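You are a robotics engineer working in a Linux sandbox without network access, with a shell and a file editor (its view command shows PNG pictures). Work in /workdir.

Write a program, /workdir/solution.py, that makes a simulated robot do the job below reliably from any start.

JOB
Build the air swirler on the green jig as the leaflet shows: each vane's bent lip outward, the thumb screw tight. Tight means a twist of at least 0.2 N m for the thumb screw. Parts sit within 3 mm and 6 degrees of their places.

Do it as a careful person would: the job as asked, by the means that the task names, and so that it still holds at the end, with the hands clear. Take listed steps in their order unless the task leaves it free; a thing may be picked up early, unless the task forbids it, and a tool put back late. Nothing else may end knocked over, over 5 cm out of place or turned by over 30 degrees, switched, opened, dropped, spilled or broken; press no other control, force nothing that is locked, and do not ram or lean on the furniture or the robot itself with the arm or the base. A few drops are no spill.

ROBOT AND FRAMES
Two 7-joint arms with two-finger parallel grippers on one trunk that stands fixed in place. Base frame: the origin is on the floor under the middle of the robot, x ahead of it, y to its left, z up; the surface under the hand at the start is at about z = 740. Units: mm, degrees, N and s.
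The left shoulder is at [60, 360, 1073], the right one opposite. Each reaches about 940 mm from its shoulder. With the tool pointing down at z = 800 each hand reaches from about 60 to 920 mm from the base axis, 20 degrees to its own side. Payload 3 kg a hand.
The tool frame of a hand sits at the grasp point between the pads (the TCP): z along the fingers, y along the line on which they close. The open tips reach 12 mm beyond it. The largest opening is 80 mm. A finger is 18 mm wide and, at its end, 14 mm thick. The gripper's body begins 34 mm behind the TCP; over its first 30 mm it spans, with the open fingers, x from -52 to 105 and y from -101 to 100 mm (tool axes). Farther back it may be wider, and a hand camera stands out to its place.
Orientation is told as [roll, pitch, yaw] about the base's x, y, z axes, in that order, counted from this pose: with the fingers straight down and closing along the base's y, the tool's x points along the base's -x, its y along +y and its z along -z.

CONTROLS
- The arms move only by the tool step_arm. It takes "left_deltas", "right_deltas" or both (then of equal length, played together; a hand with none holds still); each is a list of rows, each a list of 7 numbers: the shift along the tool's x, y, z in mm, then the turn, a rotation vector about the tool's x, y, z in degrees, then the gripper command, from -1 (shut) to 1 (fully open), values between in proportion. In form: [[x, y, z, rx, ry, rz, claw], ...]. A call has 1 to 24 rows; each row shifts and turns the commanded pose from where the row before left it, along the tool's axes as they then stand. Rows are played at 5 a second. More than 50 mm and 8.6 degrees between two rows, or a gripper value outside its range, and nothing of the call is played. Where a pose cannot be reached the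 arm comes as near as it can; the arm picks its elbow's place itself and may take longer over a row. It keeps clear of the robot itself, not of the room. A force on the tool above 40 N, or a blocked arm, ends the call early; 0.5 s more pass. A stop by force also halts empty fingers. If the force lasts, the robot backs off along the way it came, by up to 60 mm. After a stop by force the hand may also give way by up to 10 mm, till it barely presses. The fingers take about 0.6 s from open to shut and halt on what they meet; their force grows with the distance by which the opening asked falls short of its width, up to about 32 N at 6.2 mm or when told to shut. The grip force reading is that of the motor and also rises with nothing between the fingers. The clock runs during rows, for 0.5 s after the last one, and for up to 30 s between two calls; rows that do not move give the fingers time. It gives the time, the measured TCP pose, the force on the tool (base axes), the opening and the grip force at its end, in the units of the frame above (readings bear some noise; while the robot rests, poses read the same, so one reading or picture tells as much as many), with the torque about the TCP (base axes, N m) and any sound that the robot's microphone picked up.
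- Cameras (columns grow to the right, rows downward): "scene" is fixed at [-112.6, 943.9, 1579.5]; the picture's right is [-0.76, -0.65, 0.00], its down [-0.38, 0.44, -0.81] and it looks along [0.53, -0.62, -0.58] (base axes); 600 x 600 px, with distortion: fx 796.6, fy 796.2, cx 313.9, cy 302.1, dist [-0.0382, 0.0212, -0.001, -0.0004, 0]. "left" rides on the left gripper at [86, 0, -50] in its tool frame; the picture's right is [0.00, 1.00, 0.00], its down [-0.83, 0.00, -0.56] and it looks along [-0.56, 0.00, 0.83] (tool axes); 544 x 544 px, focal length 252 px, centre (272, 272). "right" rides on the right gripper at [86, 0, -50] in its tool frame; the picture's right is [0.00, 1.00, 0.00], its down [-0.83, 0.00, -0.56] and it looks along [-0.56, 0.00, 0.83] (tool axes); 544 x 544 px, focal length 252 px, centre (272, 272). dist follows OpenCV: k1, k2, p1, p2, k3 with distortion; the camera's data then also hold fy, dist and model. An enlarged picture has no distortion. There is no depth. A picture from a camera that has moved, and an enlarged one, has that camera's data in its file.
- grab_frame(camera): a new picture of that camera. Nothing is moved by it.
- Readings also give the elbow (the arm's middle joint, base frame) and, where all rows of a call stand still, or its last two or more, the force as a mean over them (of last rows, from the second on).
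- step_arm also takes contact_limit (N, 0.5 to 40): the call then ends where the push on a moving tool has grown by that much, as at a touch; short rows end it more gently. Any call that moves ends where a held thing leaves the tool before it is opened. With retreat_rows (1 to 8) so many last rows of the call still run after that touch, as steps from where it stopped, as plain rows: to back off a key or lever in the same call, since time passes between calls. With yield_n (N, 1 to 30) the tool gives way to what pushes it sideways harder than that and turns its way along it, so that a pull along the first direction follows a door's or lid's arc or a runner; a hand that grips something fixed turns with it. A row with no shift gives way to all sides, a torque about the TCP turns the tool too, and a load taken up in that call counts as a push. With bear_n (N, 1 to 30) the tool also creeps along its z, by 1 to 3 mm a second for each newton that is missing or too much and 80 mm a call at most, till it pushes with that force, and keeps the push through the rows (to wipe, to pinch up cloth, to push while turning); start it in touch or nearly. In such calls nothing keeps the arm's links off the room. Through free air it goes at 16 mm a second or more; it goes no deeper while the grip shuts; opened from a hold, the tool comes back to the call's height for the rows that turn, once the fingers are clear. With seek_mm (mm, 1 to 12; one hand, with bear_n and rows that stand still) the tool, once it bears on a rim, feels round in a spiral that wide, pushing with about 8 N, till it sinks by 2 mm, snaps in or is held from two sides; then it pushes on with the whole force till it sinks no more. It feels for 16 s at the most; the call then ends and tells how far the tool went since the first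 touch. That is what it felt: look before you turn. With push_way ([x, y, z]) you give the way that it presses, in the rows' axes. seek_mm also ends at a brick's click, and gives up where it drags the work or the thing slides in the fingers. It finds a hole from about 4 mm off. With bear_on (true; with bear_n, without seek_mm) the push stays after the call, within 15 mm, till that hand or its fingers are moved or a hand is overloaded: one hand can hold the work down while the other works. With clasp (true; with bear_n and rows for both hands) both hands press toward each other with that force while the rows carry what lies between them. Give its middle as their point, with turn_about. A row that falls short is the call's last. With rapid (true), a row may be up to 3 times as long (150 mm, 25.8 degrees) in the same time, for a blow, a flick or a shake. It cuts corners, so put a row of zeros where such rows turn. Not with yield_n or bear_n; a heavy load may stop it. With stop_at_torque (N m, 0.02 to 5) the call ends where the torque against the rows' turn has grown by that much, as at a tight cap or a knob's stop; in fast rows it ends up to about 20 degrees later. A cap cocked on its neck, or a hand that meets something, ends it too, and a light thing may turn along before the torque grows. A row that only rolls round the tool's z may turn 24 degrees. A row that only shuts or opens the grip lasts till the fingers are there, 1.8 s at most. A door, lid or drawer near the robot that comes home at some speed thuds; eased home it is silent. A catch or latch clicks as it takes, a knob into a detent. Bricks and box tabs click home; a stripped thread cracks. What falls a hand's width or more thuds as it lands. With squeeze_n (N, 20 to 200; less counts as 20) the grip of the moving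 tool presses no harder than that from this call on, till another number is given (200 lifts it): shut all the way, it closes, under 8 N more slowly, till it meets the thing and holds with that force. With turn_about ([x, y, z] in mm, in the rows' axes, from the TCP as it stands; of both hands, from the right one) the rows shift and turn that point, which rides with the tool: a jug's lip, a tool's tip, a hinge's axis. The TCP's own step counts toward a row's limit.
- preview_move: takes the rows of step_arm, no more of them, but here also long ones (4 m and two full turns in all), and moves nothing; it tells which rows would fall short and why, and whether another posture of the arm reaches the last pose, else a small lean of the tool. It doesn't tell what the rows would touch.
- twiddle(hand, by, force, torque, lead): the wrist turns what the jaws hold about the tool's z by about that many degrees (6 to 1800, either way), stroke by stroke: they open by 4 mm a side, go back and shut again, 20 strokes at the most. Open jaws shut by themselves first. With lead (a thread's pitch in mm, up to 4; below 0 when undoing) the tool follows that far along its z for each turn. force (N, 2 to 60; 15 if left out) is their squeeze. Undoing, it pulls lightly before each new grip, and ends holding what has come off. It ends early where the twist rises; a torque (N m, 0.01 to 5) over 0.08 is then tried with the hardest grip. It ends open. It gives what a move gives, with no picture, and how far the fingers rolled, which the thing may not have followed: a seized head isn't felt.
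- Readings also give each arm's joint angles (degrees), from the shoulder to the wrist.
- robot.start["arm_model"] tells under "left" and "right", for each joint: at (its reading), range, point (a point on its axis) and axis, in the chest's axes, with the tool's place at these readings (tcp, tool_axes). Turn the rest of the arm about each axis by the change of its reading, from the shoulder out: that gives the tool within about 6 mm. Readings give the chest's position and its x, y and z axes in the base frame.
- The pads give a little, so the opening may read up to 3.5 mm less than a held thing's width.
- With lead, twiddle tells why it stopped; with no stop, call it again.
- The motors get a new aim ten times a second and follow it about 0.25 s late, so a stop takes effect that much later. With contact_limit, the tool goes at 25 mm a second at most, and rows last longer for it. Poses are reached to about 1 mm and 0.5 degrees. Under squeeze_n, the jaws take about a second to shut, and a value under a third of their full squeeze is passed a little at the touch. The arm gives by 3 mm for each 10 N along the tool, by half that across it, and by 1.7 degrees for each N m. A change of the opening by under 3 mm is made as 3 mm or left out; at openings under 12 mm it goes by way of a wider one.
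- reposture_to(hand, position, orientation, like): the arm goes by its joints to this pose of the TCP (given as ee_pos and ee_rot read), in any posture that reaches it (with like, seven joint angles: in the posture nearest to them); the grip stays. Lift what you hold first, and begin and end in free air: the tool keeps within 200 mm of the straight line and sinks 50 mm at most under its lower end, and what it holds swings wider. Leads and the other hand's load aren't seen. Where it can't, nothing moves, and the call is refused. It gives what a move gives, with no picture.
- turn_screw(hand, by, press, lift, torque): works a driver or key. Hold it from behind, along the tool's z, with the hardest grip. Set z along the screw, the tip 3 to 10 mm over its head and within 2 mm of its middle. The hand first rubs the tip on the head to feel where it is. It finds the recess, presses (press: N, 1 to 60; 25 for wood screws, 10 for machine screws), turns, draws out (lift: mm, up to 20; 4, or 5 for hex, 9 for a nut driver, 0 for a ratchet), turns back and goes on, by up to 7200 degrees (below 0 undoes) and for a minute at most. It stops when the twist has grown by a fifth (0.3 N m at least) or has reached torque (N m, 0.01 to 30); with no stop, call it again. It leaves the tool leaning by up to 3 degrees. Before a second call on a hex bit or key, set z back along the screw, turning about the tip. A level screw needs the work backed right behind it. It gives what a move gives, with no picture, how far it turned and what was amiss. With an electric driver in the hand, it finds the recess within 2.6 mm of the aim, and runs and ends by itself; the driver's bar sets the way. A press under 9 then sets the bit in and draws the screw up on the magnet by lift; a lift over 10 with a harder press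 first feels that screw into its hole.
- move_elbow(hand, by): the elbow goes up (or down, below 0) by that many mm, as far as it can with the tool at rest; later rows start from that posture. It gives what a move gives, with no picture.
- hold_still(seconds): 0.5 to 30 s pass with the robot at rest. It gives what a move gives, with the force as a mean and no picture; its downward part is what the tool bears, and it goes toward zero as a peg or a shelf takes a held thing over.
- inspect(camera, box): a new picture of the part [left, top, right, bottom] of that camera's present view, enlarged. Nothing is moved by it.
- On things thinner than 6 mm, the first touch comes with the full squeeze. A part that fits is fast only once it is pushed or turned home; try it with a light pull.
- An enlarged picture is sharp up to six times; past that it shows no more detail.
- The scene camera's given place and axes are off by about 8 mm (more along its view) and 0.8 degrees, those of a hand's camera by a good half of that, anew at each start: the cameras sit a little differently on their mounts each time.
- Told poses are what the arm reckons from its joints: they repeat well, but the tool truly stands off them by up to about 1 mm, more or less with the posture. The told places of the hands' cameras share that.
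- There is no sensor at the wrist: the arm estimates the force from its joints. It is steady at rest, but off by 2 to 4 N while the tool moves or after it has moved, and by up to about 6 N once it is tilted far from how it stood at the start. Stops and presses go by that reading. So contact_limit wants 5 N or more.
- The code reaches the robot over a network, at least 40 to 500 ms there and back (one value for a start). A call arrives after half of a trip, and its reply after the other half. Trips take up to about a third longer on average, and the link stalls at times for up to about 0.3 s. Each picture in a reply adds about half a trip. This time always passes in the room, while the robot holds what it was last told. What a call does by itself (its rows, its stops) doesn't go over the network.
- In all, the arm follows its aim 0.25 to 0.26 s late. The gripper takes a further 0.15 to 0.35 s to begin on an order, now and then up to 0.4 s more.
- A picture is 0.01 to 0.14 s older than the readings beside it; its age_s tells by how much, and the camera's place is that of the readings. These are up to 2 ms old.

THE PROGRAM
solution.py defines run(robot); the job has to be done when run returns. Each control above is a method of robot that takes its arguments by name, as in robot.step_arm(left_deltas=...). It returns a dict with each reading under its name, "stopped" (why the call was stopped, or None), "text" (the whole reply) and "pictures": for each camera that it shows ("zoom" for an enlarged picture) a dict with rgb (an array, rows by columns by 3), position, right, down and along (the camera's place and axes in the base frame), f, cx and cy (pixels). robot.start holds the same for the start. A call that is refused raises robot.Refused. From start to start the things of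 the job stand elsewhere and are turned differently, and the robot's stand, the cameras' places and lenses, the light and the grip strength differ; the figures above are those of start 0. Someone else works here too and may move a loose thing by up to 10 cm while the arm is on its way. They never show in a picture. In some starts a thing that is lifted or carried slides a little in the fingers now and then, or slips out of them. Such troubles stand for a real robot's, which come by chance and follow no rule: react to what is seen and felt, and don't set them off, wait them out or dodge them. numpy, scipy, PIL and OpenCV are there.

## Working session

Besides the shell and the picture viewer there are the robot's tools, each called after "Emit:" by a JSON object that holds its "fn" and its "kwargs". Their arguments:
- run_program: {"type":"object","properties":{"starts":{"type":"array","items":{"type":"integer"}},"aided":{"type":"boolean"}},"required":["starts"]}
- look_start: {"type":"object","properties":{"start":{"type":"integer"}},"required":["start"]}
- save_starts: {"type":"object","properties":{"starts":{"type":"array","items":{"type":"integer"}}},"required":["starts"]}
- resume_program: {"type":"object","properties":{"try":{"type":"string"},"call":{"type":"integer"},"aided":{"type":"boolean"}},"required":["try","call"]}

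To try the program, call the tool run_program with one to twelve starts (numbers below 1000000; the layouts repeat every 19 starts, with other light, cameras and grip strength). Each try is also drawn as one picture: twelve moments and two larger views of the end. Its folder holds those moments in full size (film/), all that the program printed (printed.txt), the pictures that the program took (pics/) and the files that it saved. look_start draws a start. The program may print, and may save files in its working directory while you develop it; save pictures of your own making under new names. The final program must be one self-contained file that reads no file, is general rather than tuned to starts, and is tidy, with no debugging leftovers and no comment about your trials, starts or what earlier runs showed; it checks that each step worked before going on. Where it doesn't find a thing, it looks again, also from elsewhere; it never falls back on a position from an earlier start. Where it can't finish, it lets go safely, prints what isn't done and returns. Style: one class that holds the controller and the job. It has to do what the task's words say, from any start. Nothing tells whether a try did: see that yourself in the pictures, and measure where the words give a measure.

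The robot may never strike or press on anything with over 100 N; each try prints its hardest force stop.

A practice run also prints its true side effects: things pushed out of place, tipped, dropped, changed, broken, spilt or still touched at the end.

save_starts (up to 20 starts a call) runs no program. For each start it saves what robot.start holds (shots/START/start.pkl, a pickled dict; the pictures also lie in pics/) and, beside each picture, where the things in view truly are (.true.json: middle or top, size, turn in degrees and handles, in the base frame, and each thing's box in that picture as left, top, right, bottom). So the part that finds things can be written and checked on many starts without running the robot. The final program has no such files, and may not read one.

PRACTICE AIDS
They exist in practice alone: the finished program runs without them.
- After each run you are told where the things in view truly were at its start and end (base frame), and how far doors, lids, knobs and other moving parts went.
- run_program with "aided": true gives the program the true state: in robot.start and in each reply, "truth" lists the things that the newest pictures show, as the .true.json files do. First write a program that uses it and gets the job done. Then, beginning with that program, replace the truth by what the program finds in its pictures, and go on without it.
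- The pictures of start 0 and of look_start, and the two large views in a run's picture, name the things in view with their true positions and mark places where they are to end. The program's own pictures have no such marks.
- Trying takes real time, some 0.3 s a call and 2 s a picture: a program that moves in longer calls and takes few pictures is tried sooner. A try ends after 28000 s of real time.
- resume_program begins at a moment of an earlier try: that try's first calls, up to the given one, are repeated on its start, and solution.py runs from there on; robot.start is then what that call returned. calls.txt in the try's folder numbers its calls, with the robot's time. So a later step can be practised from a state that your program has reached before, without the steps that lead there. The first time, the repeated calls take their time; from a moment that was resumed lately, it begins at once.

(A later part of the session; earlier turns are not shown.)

```bash
cd /workdir; cat src/15_vision.py src/17_survey.py src/18_locate.py
```

```text
# ------------------------------------------------------------------------------------------------ fitting shapes to pictures

def project(view, points):
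    local = placed(inv(view.camera), points)
    return local[..., :2] / np.maximum(local[..., 2:], 5.0) * view.f + view.centre


def sampled(image, pixels):
    return cv2.remap(image, pixels.astype("f4"), None, cv2.INTER_LINEAR).reshape(*pixels.shape[:2], -1)


def seen_edges(view, model, pose, around=()):
    """The edge samples of a shape that neither it nor the (shape, pose) pairs around it hide, in the base frame."""
    eye = view.camera[:3, 3]
    own_eye = placed(inv(pose), eye)
    edges = model.marks if model.outline is None else np.vstack([model.marks, outline_edges(model, own_eye)])
    lifted = edges[:, :3] + 0.6 * unit(own_eye - edges[:, :3])
    edges = carried(pose, edges[~crosses(model.solids, lifted, own_eye, -0.05)])
    pixels = project(view, edges[:, :3])
    edges = edges[np.all((pixels > 3) & (pixels < len(view.rgb) - 4), axis=1)]
    edges = edges[norm(np.cross(edges[:, 3:6], unit(edges[:, :3] - eye)), axis=1) > 0.25]
    for other, where in around:
        edges = edges[~crosses(other.solids, placed(inv(where), edges[:, :3]), placed(inv(where), eye), 0.6)]
    return edges


def pictured(view, edges):
    """Each edge sample's pixel, the way across the edge there, and whether it gets brighter (1) that way."""
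    pixels = project(view, edges[:, :3])
    across = unit(project(view, edges[:, :3] + 0.2 * edges[:, 3:6]) - pixels) @ np.array([[0, 1], [-1, 0]])
    brighter = project(view, edges[:, :3] + 0.2 * unit(edges[:, 6:])) - pixels
    return pixels, across, np.sign(np.sum(brighter * across, axis=1).round(6))


def contrast(view, tint, blur, pixels, across, side):
    """The height of the step in the picture at pixels (tries by samples), counted the way that it should go."""
    blur = 1.25 ** round(math.log(max(blur, 1.25), 1.25))
    if (tint, blur) not in view.cache:
        image = view.rgb.astype("f4")
        if tint == "warm":
            image = 70 * np.log((image[..., 1:2] + 8) / (image[..., ::2] + 8))
        image = cv2.GaussianBlur(image, (0, 0), blur) * np.float32(math.hypot(blur, 1.2) * 2.5 / 8)
        view.cache[tint, blur] = cv2.Sobel(image, -1, 1, 0), cv2.Sobel(image, -1, 0, 1)
    steps = sum(sampled(slope, pixels) * across[:, [axis]] for axis, slope in enumerate(view.cache[tint, blur]))
    if tint == "warm":
        return (side[:, None] * steps).max(-1)
    return np.where(side == 0, np.sqrt(np.mean(steps ** 2, -1)), side * steps.mean(-1))


def pixel_size(view, points):
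    return np.median(placed(inv(view.camera), points)[:, 2]) / view.f


def agreement(view, model, edges, moves, step):
    """How well edge samples lie on edges of the picture after each of the moves, from -1 to 1."""
    _, across, side = pictured(view, edges)
    blur = 0.4 * step / pixel_size(view, edges[:, :3])
    steps = contrast(view, model.tint, blur, project(view, edges[:, :3] + moves[:, None]), across, side)
    return np.mean(steps / (np.abs(steps) + 15), axis=1)


def sweep(view, model, pose, plane, span, swing, step, around=()):
    """The best of the poses that are shifted along the plane's x and y and turned about its z."""
    grid = step * np.arange(-math.ceil(span / step), math.ceil(span / step) + 1)
    moves = corners(grid, grid, [0]) @ plane[:3, :3].T
    turns = math.ceil(math.radians(swing) * model.radius / step)
    best, best_score = pose, -1.0
    for angle in np.linspace(-swing, swing, 2 * turns + 1) if turns else [0]:
        turned = plane @ turn(z=angle) @ inv(plane) @ pose
        edges = seen_edges(view, model, turned, around)
        if len(edges) >= 12:
            scores = agreement(view, model, edges, moves, step)
            if scores.max() > best_score:
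                best, best_score = shift(*moves[scores.argmax()]) @ turned, scores.max()
    return best


def match_edges(view, model, edges, reach):
    """For each sample: whether the picture has an edge within reach, and the normal of the plane that holds it."""
    pixels, across, side = pictured(view, edges)
    reach = max(reach / pixel_size(view, edges[:, :3]), 2.5)
    offsets = np.linspace(-1.2 * reach, 1.2 * reach, 33)
    steps = contrast(view, model.tint, reach / 7, pixels + offsets[:, None, None] * across, across, side)
    peak = (steps[1:-1] >= steps[:-2]) & (steps[1:-1] >= steps[2:]) & (steps[1:-1] > 6)
    weighed = np.sqrt(np.abs(steps[1:-1])) * np.exp(-0.5 * (offsets[1:-1, None] / reach) ** 2)
    best = np.where(peak, weighed, 0).argmax(0)
    before, top, after = [steps[best + i, np.arange(len(edges))] for i in range(3)]
    fraction = np.clip(0.5 * (before - after) / np.minimum(before - 2 * top + after, -1e-6), -1, 1)
    found = pixels + (offsets[best + 1] + fraction * (offsets[1] - offsets[0]))[:, None] * across
    depth = -np.sum(across * (found - view.centre), axis=1) / view.f
    return peak.any(0), unit(np.column_stack([across, depth])) @ view.camera[:3, :3].T


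def refine(sights, pose, spread, reaches=(2, 1.4, 1, 0.7, 0.5, 0.4), around=(), axes=np.eye(4)):
    """Fits a pose to (view, shape) pairs, letting it go by about spread along and about the axes of a frame.

    Gives the pose and the share of the edge samples that then lie on edges of the pictures.
    """
    scaled = np.kron(np.eye(2), axes[:3, :3].T @ pose[:3, :3]) / np.reshape(spread, (6, 1))
    start, change, weight, hits = pose, np.zeros(6), scaled.T @ scaled, np.zeros(0, bool)
    axis = sights[0][1].axis
    if axis is not None:
        weight[3 + axis, 3 + axis] += 1e4
    for reach in reaches:
        matrix, pull, hits = weight, -weight @ change, np.zeros(0, bool)
        for view, model in sights:
            edges = seen_edges(view, model, pose, around)
            if len(edges) < 12:
                continue
            found, normals = match_edges(view, model, edges, reach)
            misses = np.sum(normals * (edges[:, :3] - view.camera[:3, 3]), axis=1)
            normals = normals @ pose[:3, :3]
            slopes = np.hstack([normals, np.radians(np.cross(placed(inv(pose), edges[:, :3]), normals))])
            pixel = pixel_size(view, edges[:, :3])
            trust = found / (1 + (misses / max(reach / 2, pixel)) ** 2) ** 2 / max(0.3, reach / 3, pixel) ** 2
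            matrix = matrix + slopes.T @ (slopes * trust[:, None])
            pull = pull - slopes.T @ (trust * misses)
            hits = np.r_[hits, found & (np.abs(misses) < max(0.3, pixel))]
        change = change + np.linalg.solve(matrix, pull)
        pose = start @ shift(*change[:3]) @ turn(*change[3:])
    return pose, hits.sum() / max(len(hits), 30)


def find_mount(views):
    """Where a hand's camera sits in the tool frame, from its pictures of the fingers; and how well that fits."""
    sights = [(SimpleNamespace(**{**vars(view), "camera": np.eye(4)}), finger_marks(view.opening)) for view in views]
    across = np.arange(-10, 10.1, 1.0)
    moves = corners(across, across, np.arange(-26, 26.1, 2.0))
    scores = sum(agreement(view, model, model.marks, moves, 1.0) for view, model in sights)
    pose, quality = refine(sights, shift(*moves[scores.argmax()]), [4, 4, 8, 0.4, 0.4, 0.4],
                           (1.2, 1, 0.8, 0.6, 0.4, 0.3, 0.3))
    return MOUNT @ inv(pose), quality


# ------------------------------------------------------------------------------------------------ searching the table

CELL = 2.0
CELLS = corners(np.arange(260, 1120, CELL), np.arange(-660, 800, CELL), [TABLE + 6]).reshape(430, -1, 3)


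def colours(rgb, seen=True):
    """Masks of the kinds of colour in an image, told against the table's."""
    red, green, blue = np.log(rgb + 8).transpose(2, 0, 1)
    redness, warmth = red - green, green - blue
    table = seen & (redness > 0.16) & (warmth < 0.45)
    if table.sum() > 500:
        redness, warmth = redness - np.median(redness[table]), warmth - np.median(warmth[table])
    kinds = {"blue": warmth < -0.5, "green": (redness < -0.6) & (warmth > -0.1),
             "orange": (redness > 0.15) & (warmth > 0.22), "yellow": (redness < 0.3) & (warmth > 0.45),
             "grey": (redness < -0.15) & (redness > -0.6) & (np.abs(warmth) < 0.4),
             "bare": (np.abs(redness) < 0.15) & (np.abs(warmth) < 0.2)}
    return {kind: mask & seen for kind, mask in kinds.items()}


def colour_map(view):
    """The kinds of colour that the cells of the table have in a wide picture."""
    pixels = project(view, CELLS)
    size = len(view.rgb)
    seen = np.all((pixels > 1) & (pixels < [size - 2, 0.62 * size]), axis=-1)
    return colours(sampled(cv2.GaussianBlur(view.rgb.astype("f4"), (0, 0), 0.8), pixels), seen)


def share_in(mask, region):
    """For each cell, the share of a region about it that the mask fills."""
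    return cv2.filter2D(mask.astype("f4"), -1, region / region.sum(), borderType=cv2.BORDER_CONSTANT)


def blots(mask, ground, length, width=None, yaws=(0,), least=0.5):
    """Poses where a disc or an oblong of that size fills the mask with ground about it, the best first."""
    half = math.ceil((length * 0.75 + 24) / CELL)
    offsets = CELL * corners(*[np.arange(-half, half + 1)] * 2, [0])
    scores = []
    for yaw in yaws:
        local = placed(turn(z=-yaw), offsets).reshape(2 * half + 1, -1, 3)[..., :2]
        out = (np.abs(local) - [length / 2, width / 2]).max(-1) if width else norm(local, axis=-1) - length / 2
        scores.append(share_in(mask, out < -1) * share_in(ground, (out > 6) & (out < 22)))
    best, which = np.max(scores, axis=0), np.argmax(scores, axis=0)
    found = []
    while best.max() > least and len(found) < 3:
        cell = np.unravel_index(best.argmax(), best.shape)
        found.append(shift(*CELLS[cell][:2], TABLE) @ turn(z=yaws[which[cell]]))
        best[norm(CELLS - CELLS[cell], axis=-1) < max(40, 0.6 * length)] = 0
    return found


def patches(mask, least_area):
    """The cells of each connected part of a mask that is at least that large."""
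    labels, count = ndimage.label(ndimage.binary_opening(mask, iterations=3))
    sizes = np.bincount(labels.ravel()) * CELL ** 2
    return [CELLS[labels == k] for k in range(1, count + 1) if sizes[k] >= least_area]


def slab(cells, height):
    """The smallest box on the table that holds cells."""
    rim = cv2.boxPoints(cv2.minAreaRect(cells[:, :2].astype("f4")))
    return solid([[*corner, z] for corner in rim for z in (TABLE, TABLE + height)])


def leaflet_guesses(mask):
    """The pose where a long straight edge has bare table before it and the pale sheet behind it."""
    offsets = CELL * corners(np.arange(-60, 61), np.arange(-110, 111), [0])
    yaws, scores = np.arange(-28, 29, 2), []
    for yaw in yaws:
        x, y, _ = placed(turn(z=-yaw), offsets).reshape(121, -1, 3).transpose(2, 0, 1)
        strip = (np.abs(x) < 14) & (np.abs(y) < 210)
        scores.append(share_in(mask["grey"], strip & (x > 0)) * share_in(mask["bare"], strip & (x < 0)))
    best = np.max(scores, axis=0)
    cell = np.unravel_index(best.argmax(), best.shape)
    pose = shift(*CELLS[cell][:2], TABLE) @ turn(z=yaws[np.argmax(scores, axis=0)[cell]])
    return [pose] if best.max() > 0.6 else []


def guesses(name, mask):
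    """Rough poses at which a thing may stand, from a colour map."""
    ground = mask["bare"] | mask["green"]
    if name == "leaflet":
        return leaflet_guesses(mask)
    if name == "jig":
        return blots(mask["green"], mask["bare"], 141, 151, np.arange(-90, 90, 10))
    if name == "comb":
        return blots(mask["grey"], ground, 217, 60, np.arange(0, 180, 7.5))
    if name == "block":
        return blots(mask["grey"], ground, 58)
    if name == "flame cone":
        return blots(mask["orange"], ground, 48, least=0.3)
    if name == "thumb screw":
        return [pose @ shift(z=13.7) for pose in blots(mask["yellow"], ground, 30, least=0.22)]
    return blots(mask["grey"], ground, 131, least=0.62)


# ------------------------------------------------------------------------------------------------ things in any pose

COLOURS = {"flame cone": "orange", "thumb screw": "yellow"}


def covered(view, solids, margin=0):
    """The mask of the pixels that (solid, pose) pairs cover."""
    mask = np.zeros(view.rgb.shape[:2], "u1")
    for part, pose in solids:
        points = placed(pose, part.points)
        if placed(inv(view.camera), points)[:, 2].max() > 20:
            pixels = np.clip(project(view, points), -4000, 4000)
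            cv2.fillConvexPoly(mask, cv2.convexHull(np.round(16 * pixels).astype("i4")), 1, shift=4)
    return cv2.dilate(mask, np.ones((2 * margin + 1,) * 2, "u1")) > 0


def facing(view, part):
    """The mask of the pixels whose rays meet a solid."""
    size = len(view.rgb)
    rays = unit(corners(range(size), range(size), [view.f]) - [*view.centre, 0])
    return crosses([part], placed(view.camera, 2000 * rays), view.camera[:3, 3]).reshape(size, size).T


def evidence(view, name, things, margin=2):
    """For each pixel: 1 if it has a part's colour, -1 if not, and 0 where the known things leave that open."""
    rgb = cv2.GaussianBlur(view.rgb.astype("f4"), (0, 0), 1.2)
    like = colours(rgb)[COLOURS.get(name, "grey")]
    brightness, warmth = rgb.mean(-1), np.log((rgb[..., 0] + 8) / (rgb[..., 2] + 8))
    solids = [(part, pose, model.radius) for model, pose in things for part in model.solids if model is not MODELS["jig"]]
    flat = [(part, pose) for part, pose, radius in solids if radius > 65 and np.ptp(placed(pose, part.points)[:, 2]) < 13]
    tall = [(part, pose) for part, pose, radius in solids if radius <= 65 or np.ptp(placed(pose, part.points)[:, 2]) >= 13]
    hidden = covered(view, tall, margin)
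    image = np.where(like, 1, -1).astype("f4")
    if name in COLOURS:
        large = covered(view, [(part, pose) for part, pose, radius in solids if radius > 112], 8)
        return image * ~large * (like | ~hidden)
    for ground in flat:
        ground = covered(view, [ground], 3) & like & ~hidden
        if name in VANES and ground.sum() > 200:
            level = np.percentile(brightness[ground], 80)
            dark = (0.63 - brightness[ground] / level) * 7
            cool = (np.median(warmth[ground & (brightness >= level)]) + 0.05 - warmth[ground]) * 20
            image[ground] = np.clip(np.minimum(dark, cool), -1, 1)
        else:
            image[ground] = 0
    return image * ~hidden


def cover(view, image, skin_points, normals, poses):
    """For each pose, the image summed over the area that a surface then shows to the camera."""
    local = inv(view.camera) @ poses
    points = skin_points @ local[:, :3, :3].transpose(0, 2, 1) + local[:, None, :3, 3]
    areas = np.maximum(0, -np.sum(normals @ local[:, :3, :3].transpose(0, 2, 1) * points, -1)) / norm(points, axis=-1)
    pixels = points[..., :2] / np.maximum(points[..., 2:], 5.0) * view.f + view.centre
    return np.sum(areas * sampled(image, pixels)[..., 0], axis=1)


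def poses_from(rotations, origins):
    poses = np.tile(np.eye(4), (len(origins), 1, 1))
    poses[:, :3, :3], poses[:, :3, 3] = rotations.as_matrix(), origins
    return poses


def silhouette_poses(views, images, model, centre, radius):
    """Poses near a point in which a shape best fills the evidence of several views, the best first."""
    def blurred(size):
        return [cv2.GaussianBlur(image, (0, 0), size / pixel_size(view, [centre])) for view, image in zip(views, images)]

    across = np.arange(-radius, radius + 1, 6.0)
    grid = corners(centre[0] + across, centre[1] + across, TABLE + np.arange(3, 100, 6.0))
    votes = sum(sampled(image, project(view, grid).reshape(len(across), -1, 2)).ravel()
                for view, image in zip(views, blurred(model.radius / 4)))
    spots = []
    for _ in range(3):
        spots.append(grid[votes.argmax()])
        votes[norm(grid - spots[-1], axis=1) < 1.2 * model.radius] = -math.inf
    random, (points, normals) = np.random.default_rng(0), facets(model.solids, 320)
    turns = np.vstack([(Rotation.from_euler("z", yaw, degrees=True) * Rotation.create_group("O")).as_quat()
                       for yaw in (0, 45)])
    poses = poses_from(Rotation.from_quat(np.tile(turns, (3, 1))), np.repeat(spots, len(turns), axis=0))
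    for keep, size, rounds in ((144, 0.16, 5), (40, 0.1, 12), (16, 0.05, 14), (12, 0.025, 10)):
        soft, poses, step = blurred(max(0.04, size / 2) * model.radius), poses[:keep], size * model.radius
        for _ in range(rounds):
            moves = random.normal(size=(len(poses) * 10, 6)) * (np.arange(len(poses) * 10) % 10 / 9)[:, None]
            tries = np.repeat(poses, 10, axis=0) @ poses_from(Rotation.from_rotvec(1.6 * size * moves[:, 3:]),
                                                              step * moves[:, :3])
            scores = sum(cover(view, image, points - model.middle, normals, tries)
                         / norm(tries[:, :3, 3] - view.camera[:3, 3], axis=1) ** 2
                         for view, image in zip(views, soft)).reshape(-1, 10)
            poses = tries[np.arange(len(poses)) * 10 + scores.argmax(1)][np.argsort(-scores.max(1))]
    return poses @ shift(*-model.middle)


def mismatch(model, first, second):
    """How far apart two poses of a thing are, in mm and in degrees."""
    error = inv(first) @ second
    if model.axis is None:
        return norm(error[:3, 3]), norm(rotation_vector(error))
    return norm(error[:3, 3]), angle_between(error[:3, model.axis], np.eye(3)[model.axis])


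def rested(name, pose, things, angle, reach):
    """The nearest pose in which a part rests squarely on the table or on a thing, if one is that near; else None."""
    model = MODELS["vane" if name in VANES else name]
    if name == "thumb screw":
        pose = pose @ turn(x=math.degrees(math.atan2(-pose[2, 1], pose[2, 2])))
    middle, found = placed(pose, model.middle), [(1.0, None)]
    tops = [(placed(where, other.solids[0].points)[:, 2].max(), other.solids[0], where) for other, where in things]
    floors = [TABLE] + [top for top, part, where in tops if distance(part, placed(inv(where), [[*middle[:2], top - 1]]))[0] < 0]
    for rest, floor in itertools.product(RESTS[name], floors):
        level = pose @ inv(rest)
        resting = turn(z=heading(level)) @ rest
        way = middle - placed(resting, model.middle)
        found.append((max(abs(way[2] - floor) / reach, angle_between(level[:3, 2], [0, 0, 1]) / angle),
                      shift(*way[:2], floor) @ resting))
    return min(found, key=lambda option: option[0])[1]


def best_pose(views, name, model, centre, radius, hints=()):
    """The pose, however turned, in which several views show a thing near a point; and how well it fits them."""
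    around, sights, starts = views[0].around, [(view, model) for view in views], list(hints)
    images = [evidence(view, name, view.around) * view.on_table for view in views]
    for pose in silhouette_poses(views, images, model, centre, radius):
        if all(sum(mismatch(model, pose, other)) > 7 for other in starts):
            starts.append(pose)
    if name in VANES:
        starts += [starts[len(hints)] @ shift(3.8, 2, 17.8) @ turn(*flip) @ shift(-3.8, -2, -17.8) for flip in 180 * np.eye(3)]

    def judged(pose):
        points = placed(pose, model.points)
        depths = [distance(part, placed(inv(where), points)) for other, where in around for part in other.solids]
        buried = np.mean(np.min([points[:, 2] - TABLE, *depths], axis=0) < -2)
        return (1 - 2 * buried) * np.mean([refine([(view, model)], pose, [0.5] * 3 + [0.2] * 3, (0.8, 0.5, 0.4), view.around)[1]
                                           for view in views])

    found = []
    for pose in starts:
        if "plate" in name:
            pose = max((refine(sights, pose @ turn(z=spin), [8] * 6, (5, 3, 2, 1), around) for spin in range(0, 60, 10)),
                       key=lambda fit: fit[1])[0]
        pose, _ = refine(sights, pose, [4, 4, 4, 8, 8, 8], (3, 2.5, 2, 1.4, 1, 0.7, 0.5, 0.4), around)
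        found.append((pose, judged(pose)))
        pose = rested(name, pose, around, *((30, 10) if name in VANES else (90, 40)))
        if pose is not None:
            pose, _ = refine(sights, pose, [4, 4, 0.05, 0.05, 0.05, 8], (3, 2, 1.4, 1, 0.7, 0.5), around)
            found.append((pose, judged(pose) + 0.05))
    return max(found, key=lambda fit: fit[1])
```

```bash
cd /workdir; cat src/20_motion.py src/25_pictures.py src/30_world.py
```

```text
class SwirlerJob:
    """The controller of both arms and the job that they do."""

    def __init__(self, robot):
        self.robot = robot
        self.reading = dict(robot.start)
        self.claw = {hand: 1.0 for hand in HANDS}
        self.aim = {hand: self.tool(hand) for hand in HANDS}
        self.arm = {hand: self.read_arm_model(hand) for hand in HANDS}
        self.lens = robot.start["pictures"]
        self.mount = {hand: MOUNT for hand in HANDS}
        self.models = {**MODELS, **{name: MODELS["vane"] for name in VANES}}
        self.place = {"comb": (None, OUT_OF_SIGHT), **{name: ("comb", slot) for name, slot in zip(VANES, COMB_SLOTS)}}
        self.ever = {kind: np.zeros(CELLS.shape[:2], bool) for kind in ("bare", "blue", "yellow")}
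        self.table = None
        self.grip = {}
        self.lost = {}
        self.misses = collections.Counter()
        self.checked = set()

    # ---------------------------------------------------------------- kinematics

    def read_arm_model(self, hand):
        model = self.robot.start["arm_model"][hand]
        chest = frame(*self.robot.start["chest axes"], self.robot.start["chest position"])
        return SimpleNamespace(
            at=np.array(model["at"]), limits=np.array(model["range"]), points=placed(chest, model["point"]),
            axes=unit(np.array(model["axis"]) @ chest[:3, :3].T),
            tool=chest @ frame(*unit(model["tool_axes"]), model["tcp"]),
            side=1.0 if hand == "left" else -1.0)

    def forward(self, hand, joints):
        """The tool's pose at these joint angles, and its Jacobian per degree."""
        arm = self.arm[hand]
        rot, offset = np.eye(3), np.zeros(3)
        axes, points = np.empty((7, 3)), np.empty((7, 3))
        for i, angle in enumerate(np.radians(joints - arm.at)):
            axes[i], points[i] = rot @ arm.axes[i], rot @ arm.points[i] + offset
            rot = rot @ cv2.Rodrigues(arm.axes[i] * angle)[0]
            offset = points[i] - rot @ arm.points[i]
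        pose = frame(*rot.T, offset) @ arm.tool
        return pose, np.vstack([np.radians(np.cross(axes, pose[:3, 3] - points).T), axes.T])

    def rough_posture(self, hand, pose):
        """A first guess at the joint angles for a pose, and at the mm of reach left over."""
        arm = self.arm[hand]
        wrist = placed(pose, [0, 0, -207]) - arm.points[0]
        azimuth = math.degrees(math.atan2(wrist[1], wrist[0]))
        middle = arm.limits[6].mean()
        roll = middle + wrapped(arm.side * (tilt_and_yaw(pose)[1] - azimuth) - middle)
        return (np.array([-arm.side * azimuth, 35, 0, 90, 0, 55, roll]),
                719 - math.hypot(norm(wrist[:2]) - 88, wrist[2]))

    def strain(self, hand, pose):
        """How awkward a pose is for the arm; infinite if it is plainly out of reach."""
        joints, spare = self.rough_posture(hand, pose)
        if spare < -15 or lean(pose) > 62:
            return math.inf
        roll = joints[6] - self.arm[hand].limits[6].mean()
        return 0.3 * max(0.0, 35 - spare) + (roll / 55) ** 2 + 0.25 * lean(pose)

    def posture(self, hand, pose):
        """The elbow-up joint angles for a pose and the mm of reach left over; no angles if it is out of reach."""
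        arm = self.arm[hand]
        joints, spare = self.rough_posture(hand, pose)
        if spare < -25:
            return None, spare
        free, upright = [0, 1, 3, 4, 5, 6], joints.copy()
        for _ in range(25):
            now, jacobian = self.forward(hand, joints)
            error = np.r_[pose[:3, 3] - now[:3, 3], np.degrees(cv2.Rodrigues(pose[:3, :3] @ now[:3, :3].T)[0][:, 0])]
            if norm(error) < 0.3:
                break
            step = np.linalg.lstsq(jacobian[:, free], error, rcond=1e-4)[0]
            joints[free] += step * min(1.0, 25 / np.abs(step).max())
            joints[3] = max(joints[3], 28.0)
        else:
            return None, min(spare, -1.0)
        spare = 719.3 - math.sqrt(326.6 ** 2 + 392.8 ** 2 + 2 * 326.6 * 392.8 * math.cos(math.radians(joints[3] - 26.8)))
        inside = all(np.all((angles > arm.limits[:, 0] + 6) & (angles < arm.limits[:, 1] - 6)) for angles in (joints, upright))
        return (joints if inside and joints[5] > 10 and abs(joints[4]) < 100 else None), spare

    def reaches(self, hand, pose, spare=3.0):
        """Whether the arm reaches a pose, with the hand keeping out of the unseen room beyond the table's ends."""
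        across, ends = placed(pose, gripper(80).points)[:, 1], self.table.points[:, 1]
        if across.min() < ends.min() - 18 or across.max() > ends.max() + 18:
            return False
        joints, left_over = self.posture(hand, pose)
        return joints is not None and left_over >= spare

    # ---------------------------------------------------------------- controls

    def call(self, control, **arguments):
        reply = getattr(self.robot, control)(**arguments)
        if "time_s" in reply:
            self.reading = reply
        return reply

    def tool(self, hand):
        pose = shift(*self.reading[hand + "_ee_pos"])
        pose[:3, :3] = Rotation.from_euler("xyz", self.reading[hand + "_ee_rot"], degrees=True).as_matrix()
        return pose @ DOWN

    def opening(self, hand):
        return self.reading[hand + "_opening"]

    def force(self, hand):
        return np.array(self.reading.get(hand + "_mean force", self.reading[hand + "_ft_force"]))

    def path(self, hand, start, goal, stride, swing):
        """Poses along the straight line, with the wrist rolling the way that its joint range allows."""
        (first_tilt, first_yaw), (last_tilt, last_yaw) = tilt_and_yaw(start), tilt_and_yaw(goal)
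        first, last = self.rough_posture(hand, start)[0], self.rough_posture(hand, goal)[0]
        roll = wrapped(last_yaw - first_yaw)
        if abs(roll) > 15:
            wrist = self.reading[hand + "_joint angles"][6]
            wrist += wrapped(first[6] - wrist)
            roll += 360 * round((self.arm[hand].side * (last[6] - wrist - last[0] + first[0]) - roll) / 360)
        way = goal[:3, 3] - start[:3, 3]
        swept = math.hypot(norm(last_tilt - first_tilt), roll) if lean(start) + lean(goal) < 10 else norm(last_tilt - first_tilt) + abs(roll)
        count = max(1, math.ceil(max(norm(way) / stride, swept / swing)))
        return [shift(*start[:3, 3] + way * share) @ turn(*first_tilt + (last_tilt - first_tilt) * share)
                @ turn(z=first_yaw + roll * share) @ DOWN for share in np.arange(1, count + 1) / count]

    def play(self, hand, poses, **options):
        """Plays the poses as rows; False if the call was stopped or fell short."""
        rows, last = [], self.aim[hand]
        for pose in poses:
            step = inv(last) @ pose
            rows.append([*map(float, step[:3, 3]), *map(float, rotation_vector(step)), self.claw[hand]])
            last = pose
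        for i in range(0, len(rows), 24):
            reply = self.call("step_arm", **{hand + "_deltas": rows[i:i + 24]}, **options)
            if reply["stopped"] or "out of reach" in reply["text"]:
                self.aim[hand] = self.tool(hand)
                return False
        self.aim[hand] = last
        return True

    def move(self, hand, *goals, stride=45.0, swing=8.0, rest=2, **options):
        poses, start = [], self.aim[hand]
        for goal in goals:
            poses += self.path(hand, start, goal, stride, swing)
            start = goal
        return self.play(hand, poses + [start] * rest, **options)

    def set_opening(self, hand, opening, rest=1, **options):
        self.claw[hand] = float(np.clip(opening / 40 - 1, -1, 1))
        return self.play(hand, [self.aim[hand]] * (1 + rest), **options)

    # ---------------------------------------------------------------- pictures

    def as_view(self, picture, hand):
        tool = self.tool(hand)
        return SimpleNamespace(
            rgb=np.asarray(picture["rgb"]), f=picture["f"], centre=np.array([picture["cx"], picture["cy"]]) - 0.5,
            hand=hand, tool=tool, camera=tool @ self.mount[hand], opening=self.opening(hand), cache={})

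    def snap(self, hand):
        return self.as_view(self.call("grab_frame", camera=hand)["pictures"][hand], hand)

    def zoom(self, hand, points):
        """An enlarged picture that just holds these points."""
        lens = self.lens[hand]
        local = placed(inv(self.tool(hand) @ self.mount[hand]), points)
        pixels = local[:, :2] / np.maximum(local[:, 2:], 10) * lens["f"] + [lens["cx"], lens["cy"]]
        size = lens["rgb"].shape[0]
        low, high = np.clip(pixels.min(0), 0, size), np.clip(pixels.max(0), 0, size)
        side = int(np.clip((high - low).max() + 8, size / 6, size - 2))
        corner = np.clip(np.round((low + high - side) / 2), 0, size - side).astype(int).tolist()
        reply = self.call("inspect", camera=hand, box=[*corner, corner[0] + side, corner[1] + side])
        return self.as_view(reply["pictures"]["zoom"], hand)

    # ---------------------------------------------------------------- what stands where

    def pose(self, name):
        """The pose of a thing; each has its place in the base frame (None), on another thing or in a hand."""
        if name is None:
            return np.eye(4)
        if name in HANDS:
            return self.tool(name)
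        base, relative = self.place[name]
        return self.pose(base) @ relative

    def put(self, name, base, pose):
        self.place[name] = base, inv(self.pose(base)) @ pose

    def update(self, name, seen):
        """Moves a thing's known pose level to where it was seen."""
        known = self.pose(name)
        about = shift(*known[:3, 3])
        level = shift(*(seen - known)[:2, 3]) @ about @ turn(z=heading(seen @ inv(known))) @ inv(about)
        self.put(name, self.place[name][0], level @ known)

    def lose(self, name):
        """Forgets a thing's place, and that of what it bears, and notes where to search."""
        for rider in self.on(name):
            self.lose(rider)
        self.lost[name] = self.pose(name)
        del self.place[name]

    def on(self, base):
        return [name for name, (under, _) in self.place.items() if under == base]

    def things(self, *skip):
        return [(self.models[name], self.pose(name)) for name in self.place if name not in skip]

    def free_seats(self, name):
        """The (base, pose on it) pairs where a part can go now."""
        taken = [self.place[other] for other in VANES if other != name and other in self.place]
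        return [(base, relative) for base, relative in SEATS[name]
                if base in ("jig", "comb") or base in self.place and self.place[base][0] is not None
                if not any(base == under and norm((relative - slot)[:3, 3]) < 1 for under, slot in taken)]

    def clear(self, points, things, margin, floor=TABLE):
        """Whether points keep that far from the table and the things."""
        if points[:, 2].min() < floor + margin:
            return False
        for model, pose in things:
            near = points[norm(points - placed(pose, model.middle), axis=1) < model.radius + margin]
            if len(near) and any(distance(part, placed(inv(pose), near)).min() < margin for part in model.solids):
                return False
        return True

    def free_spots(self, near, radius, *skip):
        """Points on the table with bare room all round, the nearest first."""
        bare = ndimage.distance_transform_edt(self.ever["bare"])[::15, ::15] * CELL > radius
        room = np.vstack([ring(size, 3, 24) for size in np.linspace(0, radius + 10, 6)])
        things = self.things(*skip)
        spots = sorted(CELLS[::15, ::15][bare] - [0, 0, 6], key=lambda spot: norm(spot[:2] - near[:2]))
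        return (spot for spot in spots if self.clear(room + spot, things, 2.5))

    # ---------------------------------------------------------------- seeing

    def in_the_way(self, view, name):
        """All that may hide a thing in a picture."""
        other = OTHER[view.hand]
        return self.things(name) + [(gripper(round(view.opening)).in_view, view.tool),
                                    (gripper(round(self.opening(other))).in_view, self.tool(other))]

    def fit(self, view, name, start, spread, span=0.0, swing=0.0, step=2.0, plane=None, axes=np.eye(4)):
        """The pose near start at which a thing fits a picture best, and how well it does."""
        model, around = self.models[name], self.in_the_way(view, name)
        if span or swing:
            plane = shift(*start[:3, 3]) if plane is None else plane
            start = sweep(view, model, start, plane, span, swing, step, around)
        return refine([(view, model)], start, spread, around=around, axes=axes)

    def sighting(self, view, name, span=5.0, swing=4.0):
        """Where a picture shows a thing that should stand as before, or None."""
        swing *= name != "flame cone"
        pose, quality = self.fit(view, name, self.pose(name), [4, 4, 0.8, 0.3, 0.3, 3], span, swing, 1.5)
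        if quality < (0.45 if name in VANES + ["thumb screw"] else 0.82 if name == "comb" else 0.6):
            return None
        self.update(name, pose)
        return pose

    def close_up(self, hand, *names, margin=8.0):
        points = np.vstack([placed(self.pose(name), self.models[name].points) for name in names])
        return self.zoom(hand, (points[:, None] + corners(*[[-margin, margin]] * 2, [0])).reshape(-1, 3))

    def calibrate(self, hand):
        """Finds how the hand's camera really sits, from close pictures of the fingers."""
        for pitch in (25, 0, 40):
            self.travel(hand, shift(420, self.arm[hand].side * 440, HIGH) @ turn(y=pitch) @ DOWN)
            views = []
            for opening, spans in ((3, [(-22, 22)]), (80, [(-64, -36), (36, 64)])):
                self.set_opening(hand, opening)
                views += [self.zoom(hand, placed(self.tool(hand), corners([-9, 9], span, [-16, 16]))) for span in spans]
            mount, quality = find_mount(views)
            if quality > 0.8:
                self.mount[hand] = mount
                return
        raise RuntimeError(f"the {hand} camera could not be calibrated")

    def identify(self, hand, name, guess):
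        """Checks a guess in a close picture and notes the thing's place if it is right."""
        model = self.models[name]
        if name == "leaflet":
            view = self.zoom(hand, placed(guess, corners([-20, 60], [-240, 240], [0, 60])))
        else:
            size = norm(model.points[:, :2], axis=1).max() + (40 if name == "comb" else 14)
            view = self.zoom(hand, placed(guess, np.vstack([ring(size, 0, 12), ring(size / 2, 45, 4)])))
        span, swing, step = {"leaflet": (36, 3, 3), "jig": (12, 8, 2), "comb": (45, 10, 3), "block": (24, 45, 3),
                             "flame cone": (20, 0, 2), "thumb screw": (24, 180, 3)}.get(name, (12, 30, 2))
        pose, quality = self.fit(view, name, guess, [5, 5, 0.8, 0.3, 0.3, 4], span, swing, step)
        if quality < {"leaflet": 0.8, "thumb screw": 0.5, "comb": 0.4}.get(name, 0.65):
            return False
        self.put(name, None, guess)
        self.update(name, pose)
        return name != "comb" or self.confirm_comb(view)

    def confirm_comb(self, view):
        """Fits the comb again with its vanes in it, turned the way that their lips point; True if it is there."""
        comb, fits = self.pose("comb"), []
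        for spin in (0, 180):
            self.put("comb", None, comb @ turn(z=spin))
            if self.sighting(view, "comb", 9, 2) is not None:
                scores = [self.fit(view, name, self.pose(name), [0.5] * 6)[1] for name in self.on("comb")]
                if np.mean(scores + [0.5]) > 0.4:
                    fits.append((sum(scores), self.pose("comb")))
        self.put("comb", None, max(fits, key=lambda fit: fit[0])[1] if fits else OUT_OF_SIGHT)
        return bool(fits)

    def look_out(self, hand, pose, names):
        """Looks over the table from a pose; gives those of the things that it didn't find."""
        self.travel_open(hand, pose, 80)
        mask = colour_map(self.snap(hand))
        for kind in self.ever:
            self.ever[kind] |= mask[kind]
        return [name for name in names
                if not any(self.vacant(guess) and self.identify(hand, name, guess) for guess in guesses(name, mask))]

    def vacant(self, pose):
        """Whether no large thing is known to stand there."""
        point = [[*pose[:2, 3], TABLE + 1.5]]
        return all(distance(model.solids[0], placed(inv(where), point))[0] > 0
                   for model, where in self.things("jig") if model.radius > 50)

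    def survey(self):
        missing = ["leaflet", "jig", "back plate", "shroud plate", "comb", "flame cone", "thumb screw", "block"]
        for hand, pose in LOOKOUTS:
            missing = self.look_out(hand, pose, missing)
        self.table = slab(max(patches(self.ever["bare"], 0), key=len), 1)
        for cells in patches((self.ever["blue"] | self.ever["yellow"]) & ~self.ever["bare"], 6000):
            name = f"bin {len(self.place)}"
            self.models[name] = shape([slab(cells, 125)], grain=60)
            self.put(name, None, np.eye(4))
        for hand, pose in MORE_LOOKOUTS:
            if set(missing) - {"block"} and self.reaches(hand, pose):
                missing = self.look_out(hand, pose, missing)
        if set(missing) - {"block"}:
            raise RuntimeError("not found: " + ", ".join(missing))

    def find_comb(self):
        """Searches the table for the comb when it isn't where it was, from nearby first."""
        last = self.pose("comb")
        lookouts = sorted(LOOKOUTS + MORE_LOOKOUTS,
                          key=lambda lookout: norm((placed(lookout[1], [-40, 0, 0]) - last[:3, 3])[:2]))
        self.put("comb", None, OUT_OF_SIGHT)
        for hand, pose in lookouts:
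            if self.reaches(hand, pose) and not self.look_out(hand, pose, ["comb"]):
                return
        self.put("comb", None, last)
        raise RuntimeError("the comb was not found again")

    def views_round(self, name, centre, radius):
        """Pictures of a round patch from several sides, by the hand that reaches it best."""
        things, points = self.things(), gripper(80).points
        stands = [shift(*centre[:2], TABLE) @ pose for pose in VIEWPOINTS]
        fine = {hand: [self.reaches(hand, pose, 8) and self.clear(placed(pose, points), things, 15) for pose in stands]
                for hand in HANDS}
        hand = max(HANDS, key=lambda hand: (fine[hand][:4].count(True), sum(fine[hand]), -self.tool(hand)[2, 3]))
        views = []
        for pose in list(itertools.compress(stands, fine[hand]))[:4]:
            self.travel_open(hand, pose, 80)
            views.append(self.zoom(hand, np.vstack([ring(radius, z, 12) for z in (-15, 15)]) + centre))
            views[-1].around, views[-1].on_table = self.in_the_way(views[-1], name), facing(views[-1], self.table)
        return views

    def locate(self, name):
        """Finds a lost part wherever and however it lies, searching outward from where it was last."""
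        model, last = self.models[name], self.lost[name]
        below = np.r_[placed(last, model.middle)[:2], TABLE + 20]
        low, high = self.table.points.min(0) + 100, self.table.points.max(0) - 100
        further = sorted(corners(np.linspace(low[0], 820, 3), np.linspace(low[1], high[1], 6), below[2:]),
                         key=lambda centre: norm(centre - below))
        for centre in [below, below, *further]:
            seats = {tuple(pose[:3, 3].round()): pose for pose in (self.pose(base) @ seat for base, seat in self.free_seats(name))}
            hints = [last] + [pose for point, pose in seats.items() if norm(point[:2] - centre[:2]) < 90]
            for radius, search in ((140, 126), (model.radius + 22, 18)):
                views = self.views_round(name, centre, radius)
                pose, quality = best_pose(views, name, model, centre, search, hints) if len(views) > 1 else (None, 0)
                if quality < 0.3:
                    break
                centre, hints = placed(pose, model.middle), [pose]
            if quality > (0.6 if "plate" in name else 0.45):
                del self.lost[name]
                return self.settle(name, pose)
        raise RuntimeError(f"the {name} was not found again")

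    def settle(self, name, pose):
        """Notes a part's place: in a seat if it sits in one, else loose."""
        model = self.models[name]
        for base, relative in self.free_seats(name):
            apart, turned = mismatch(model, self.pose(base) @ relative, pose)
            if apart < 2.8 and turned < (20 if base == "comb" else 5.5):
                self.place[name] = base, relative
                return
        resting = rested(name, pose, self.things(name), 4, 2.5)
        self.put(name, None, pose if resting is None else resting)
```

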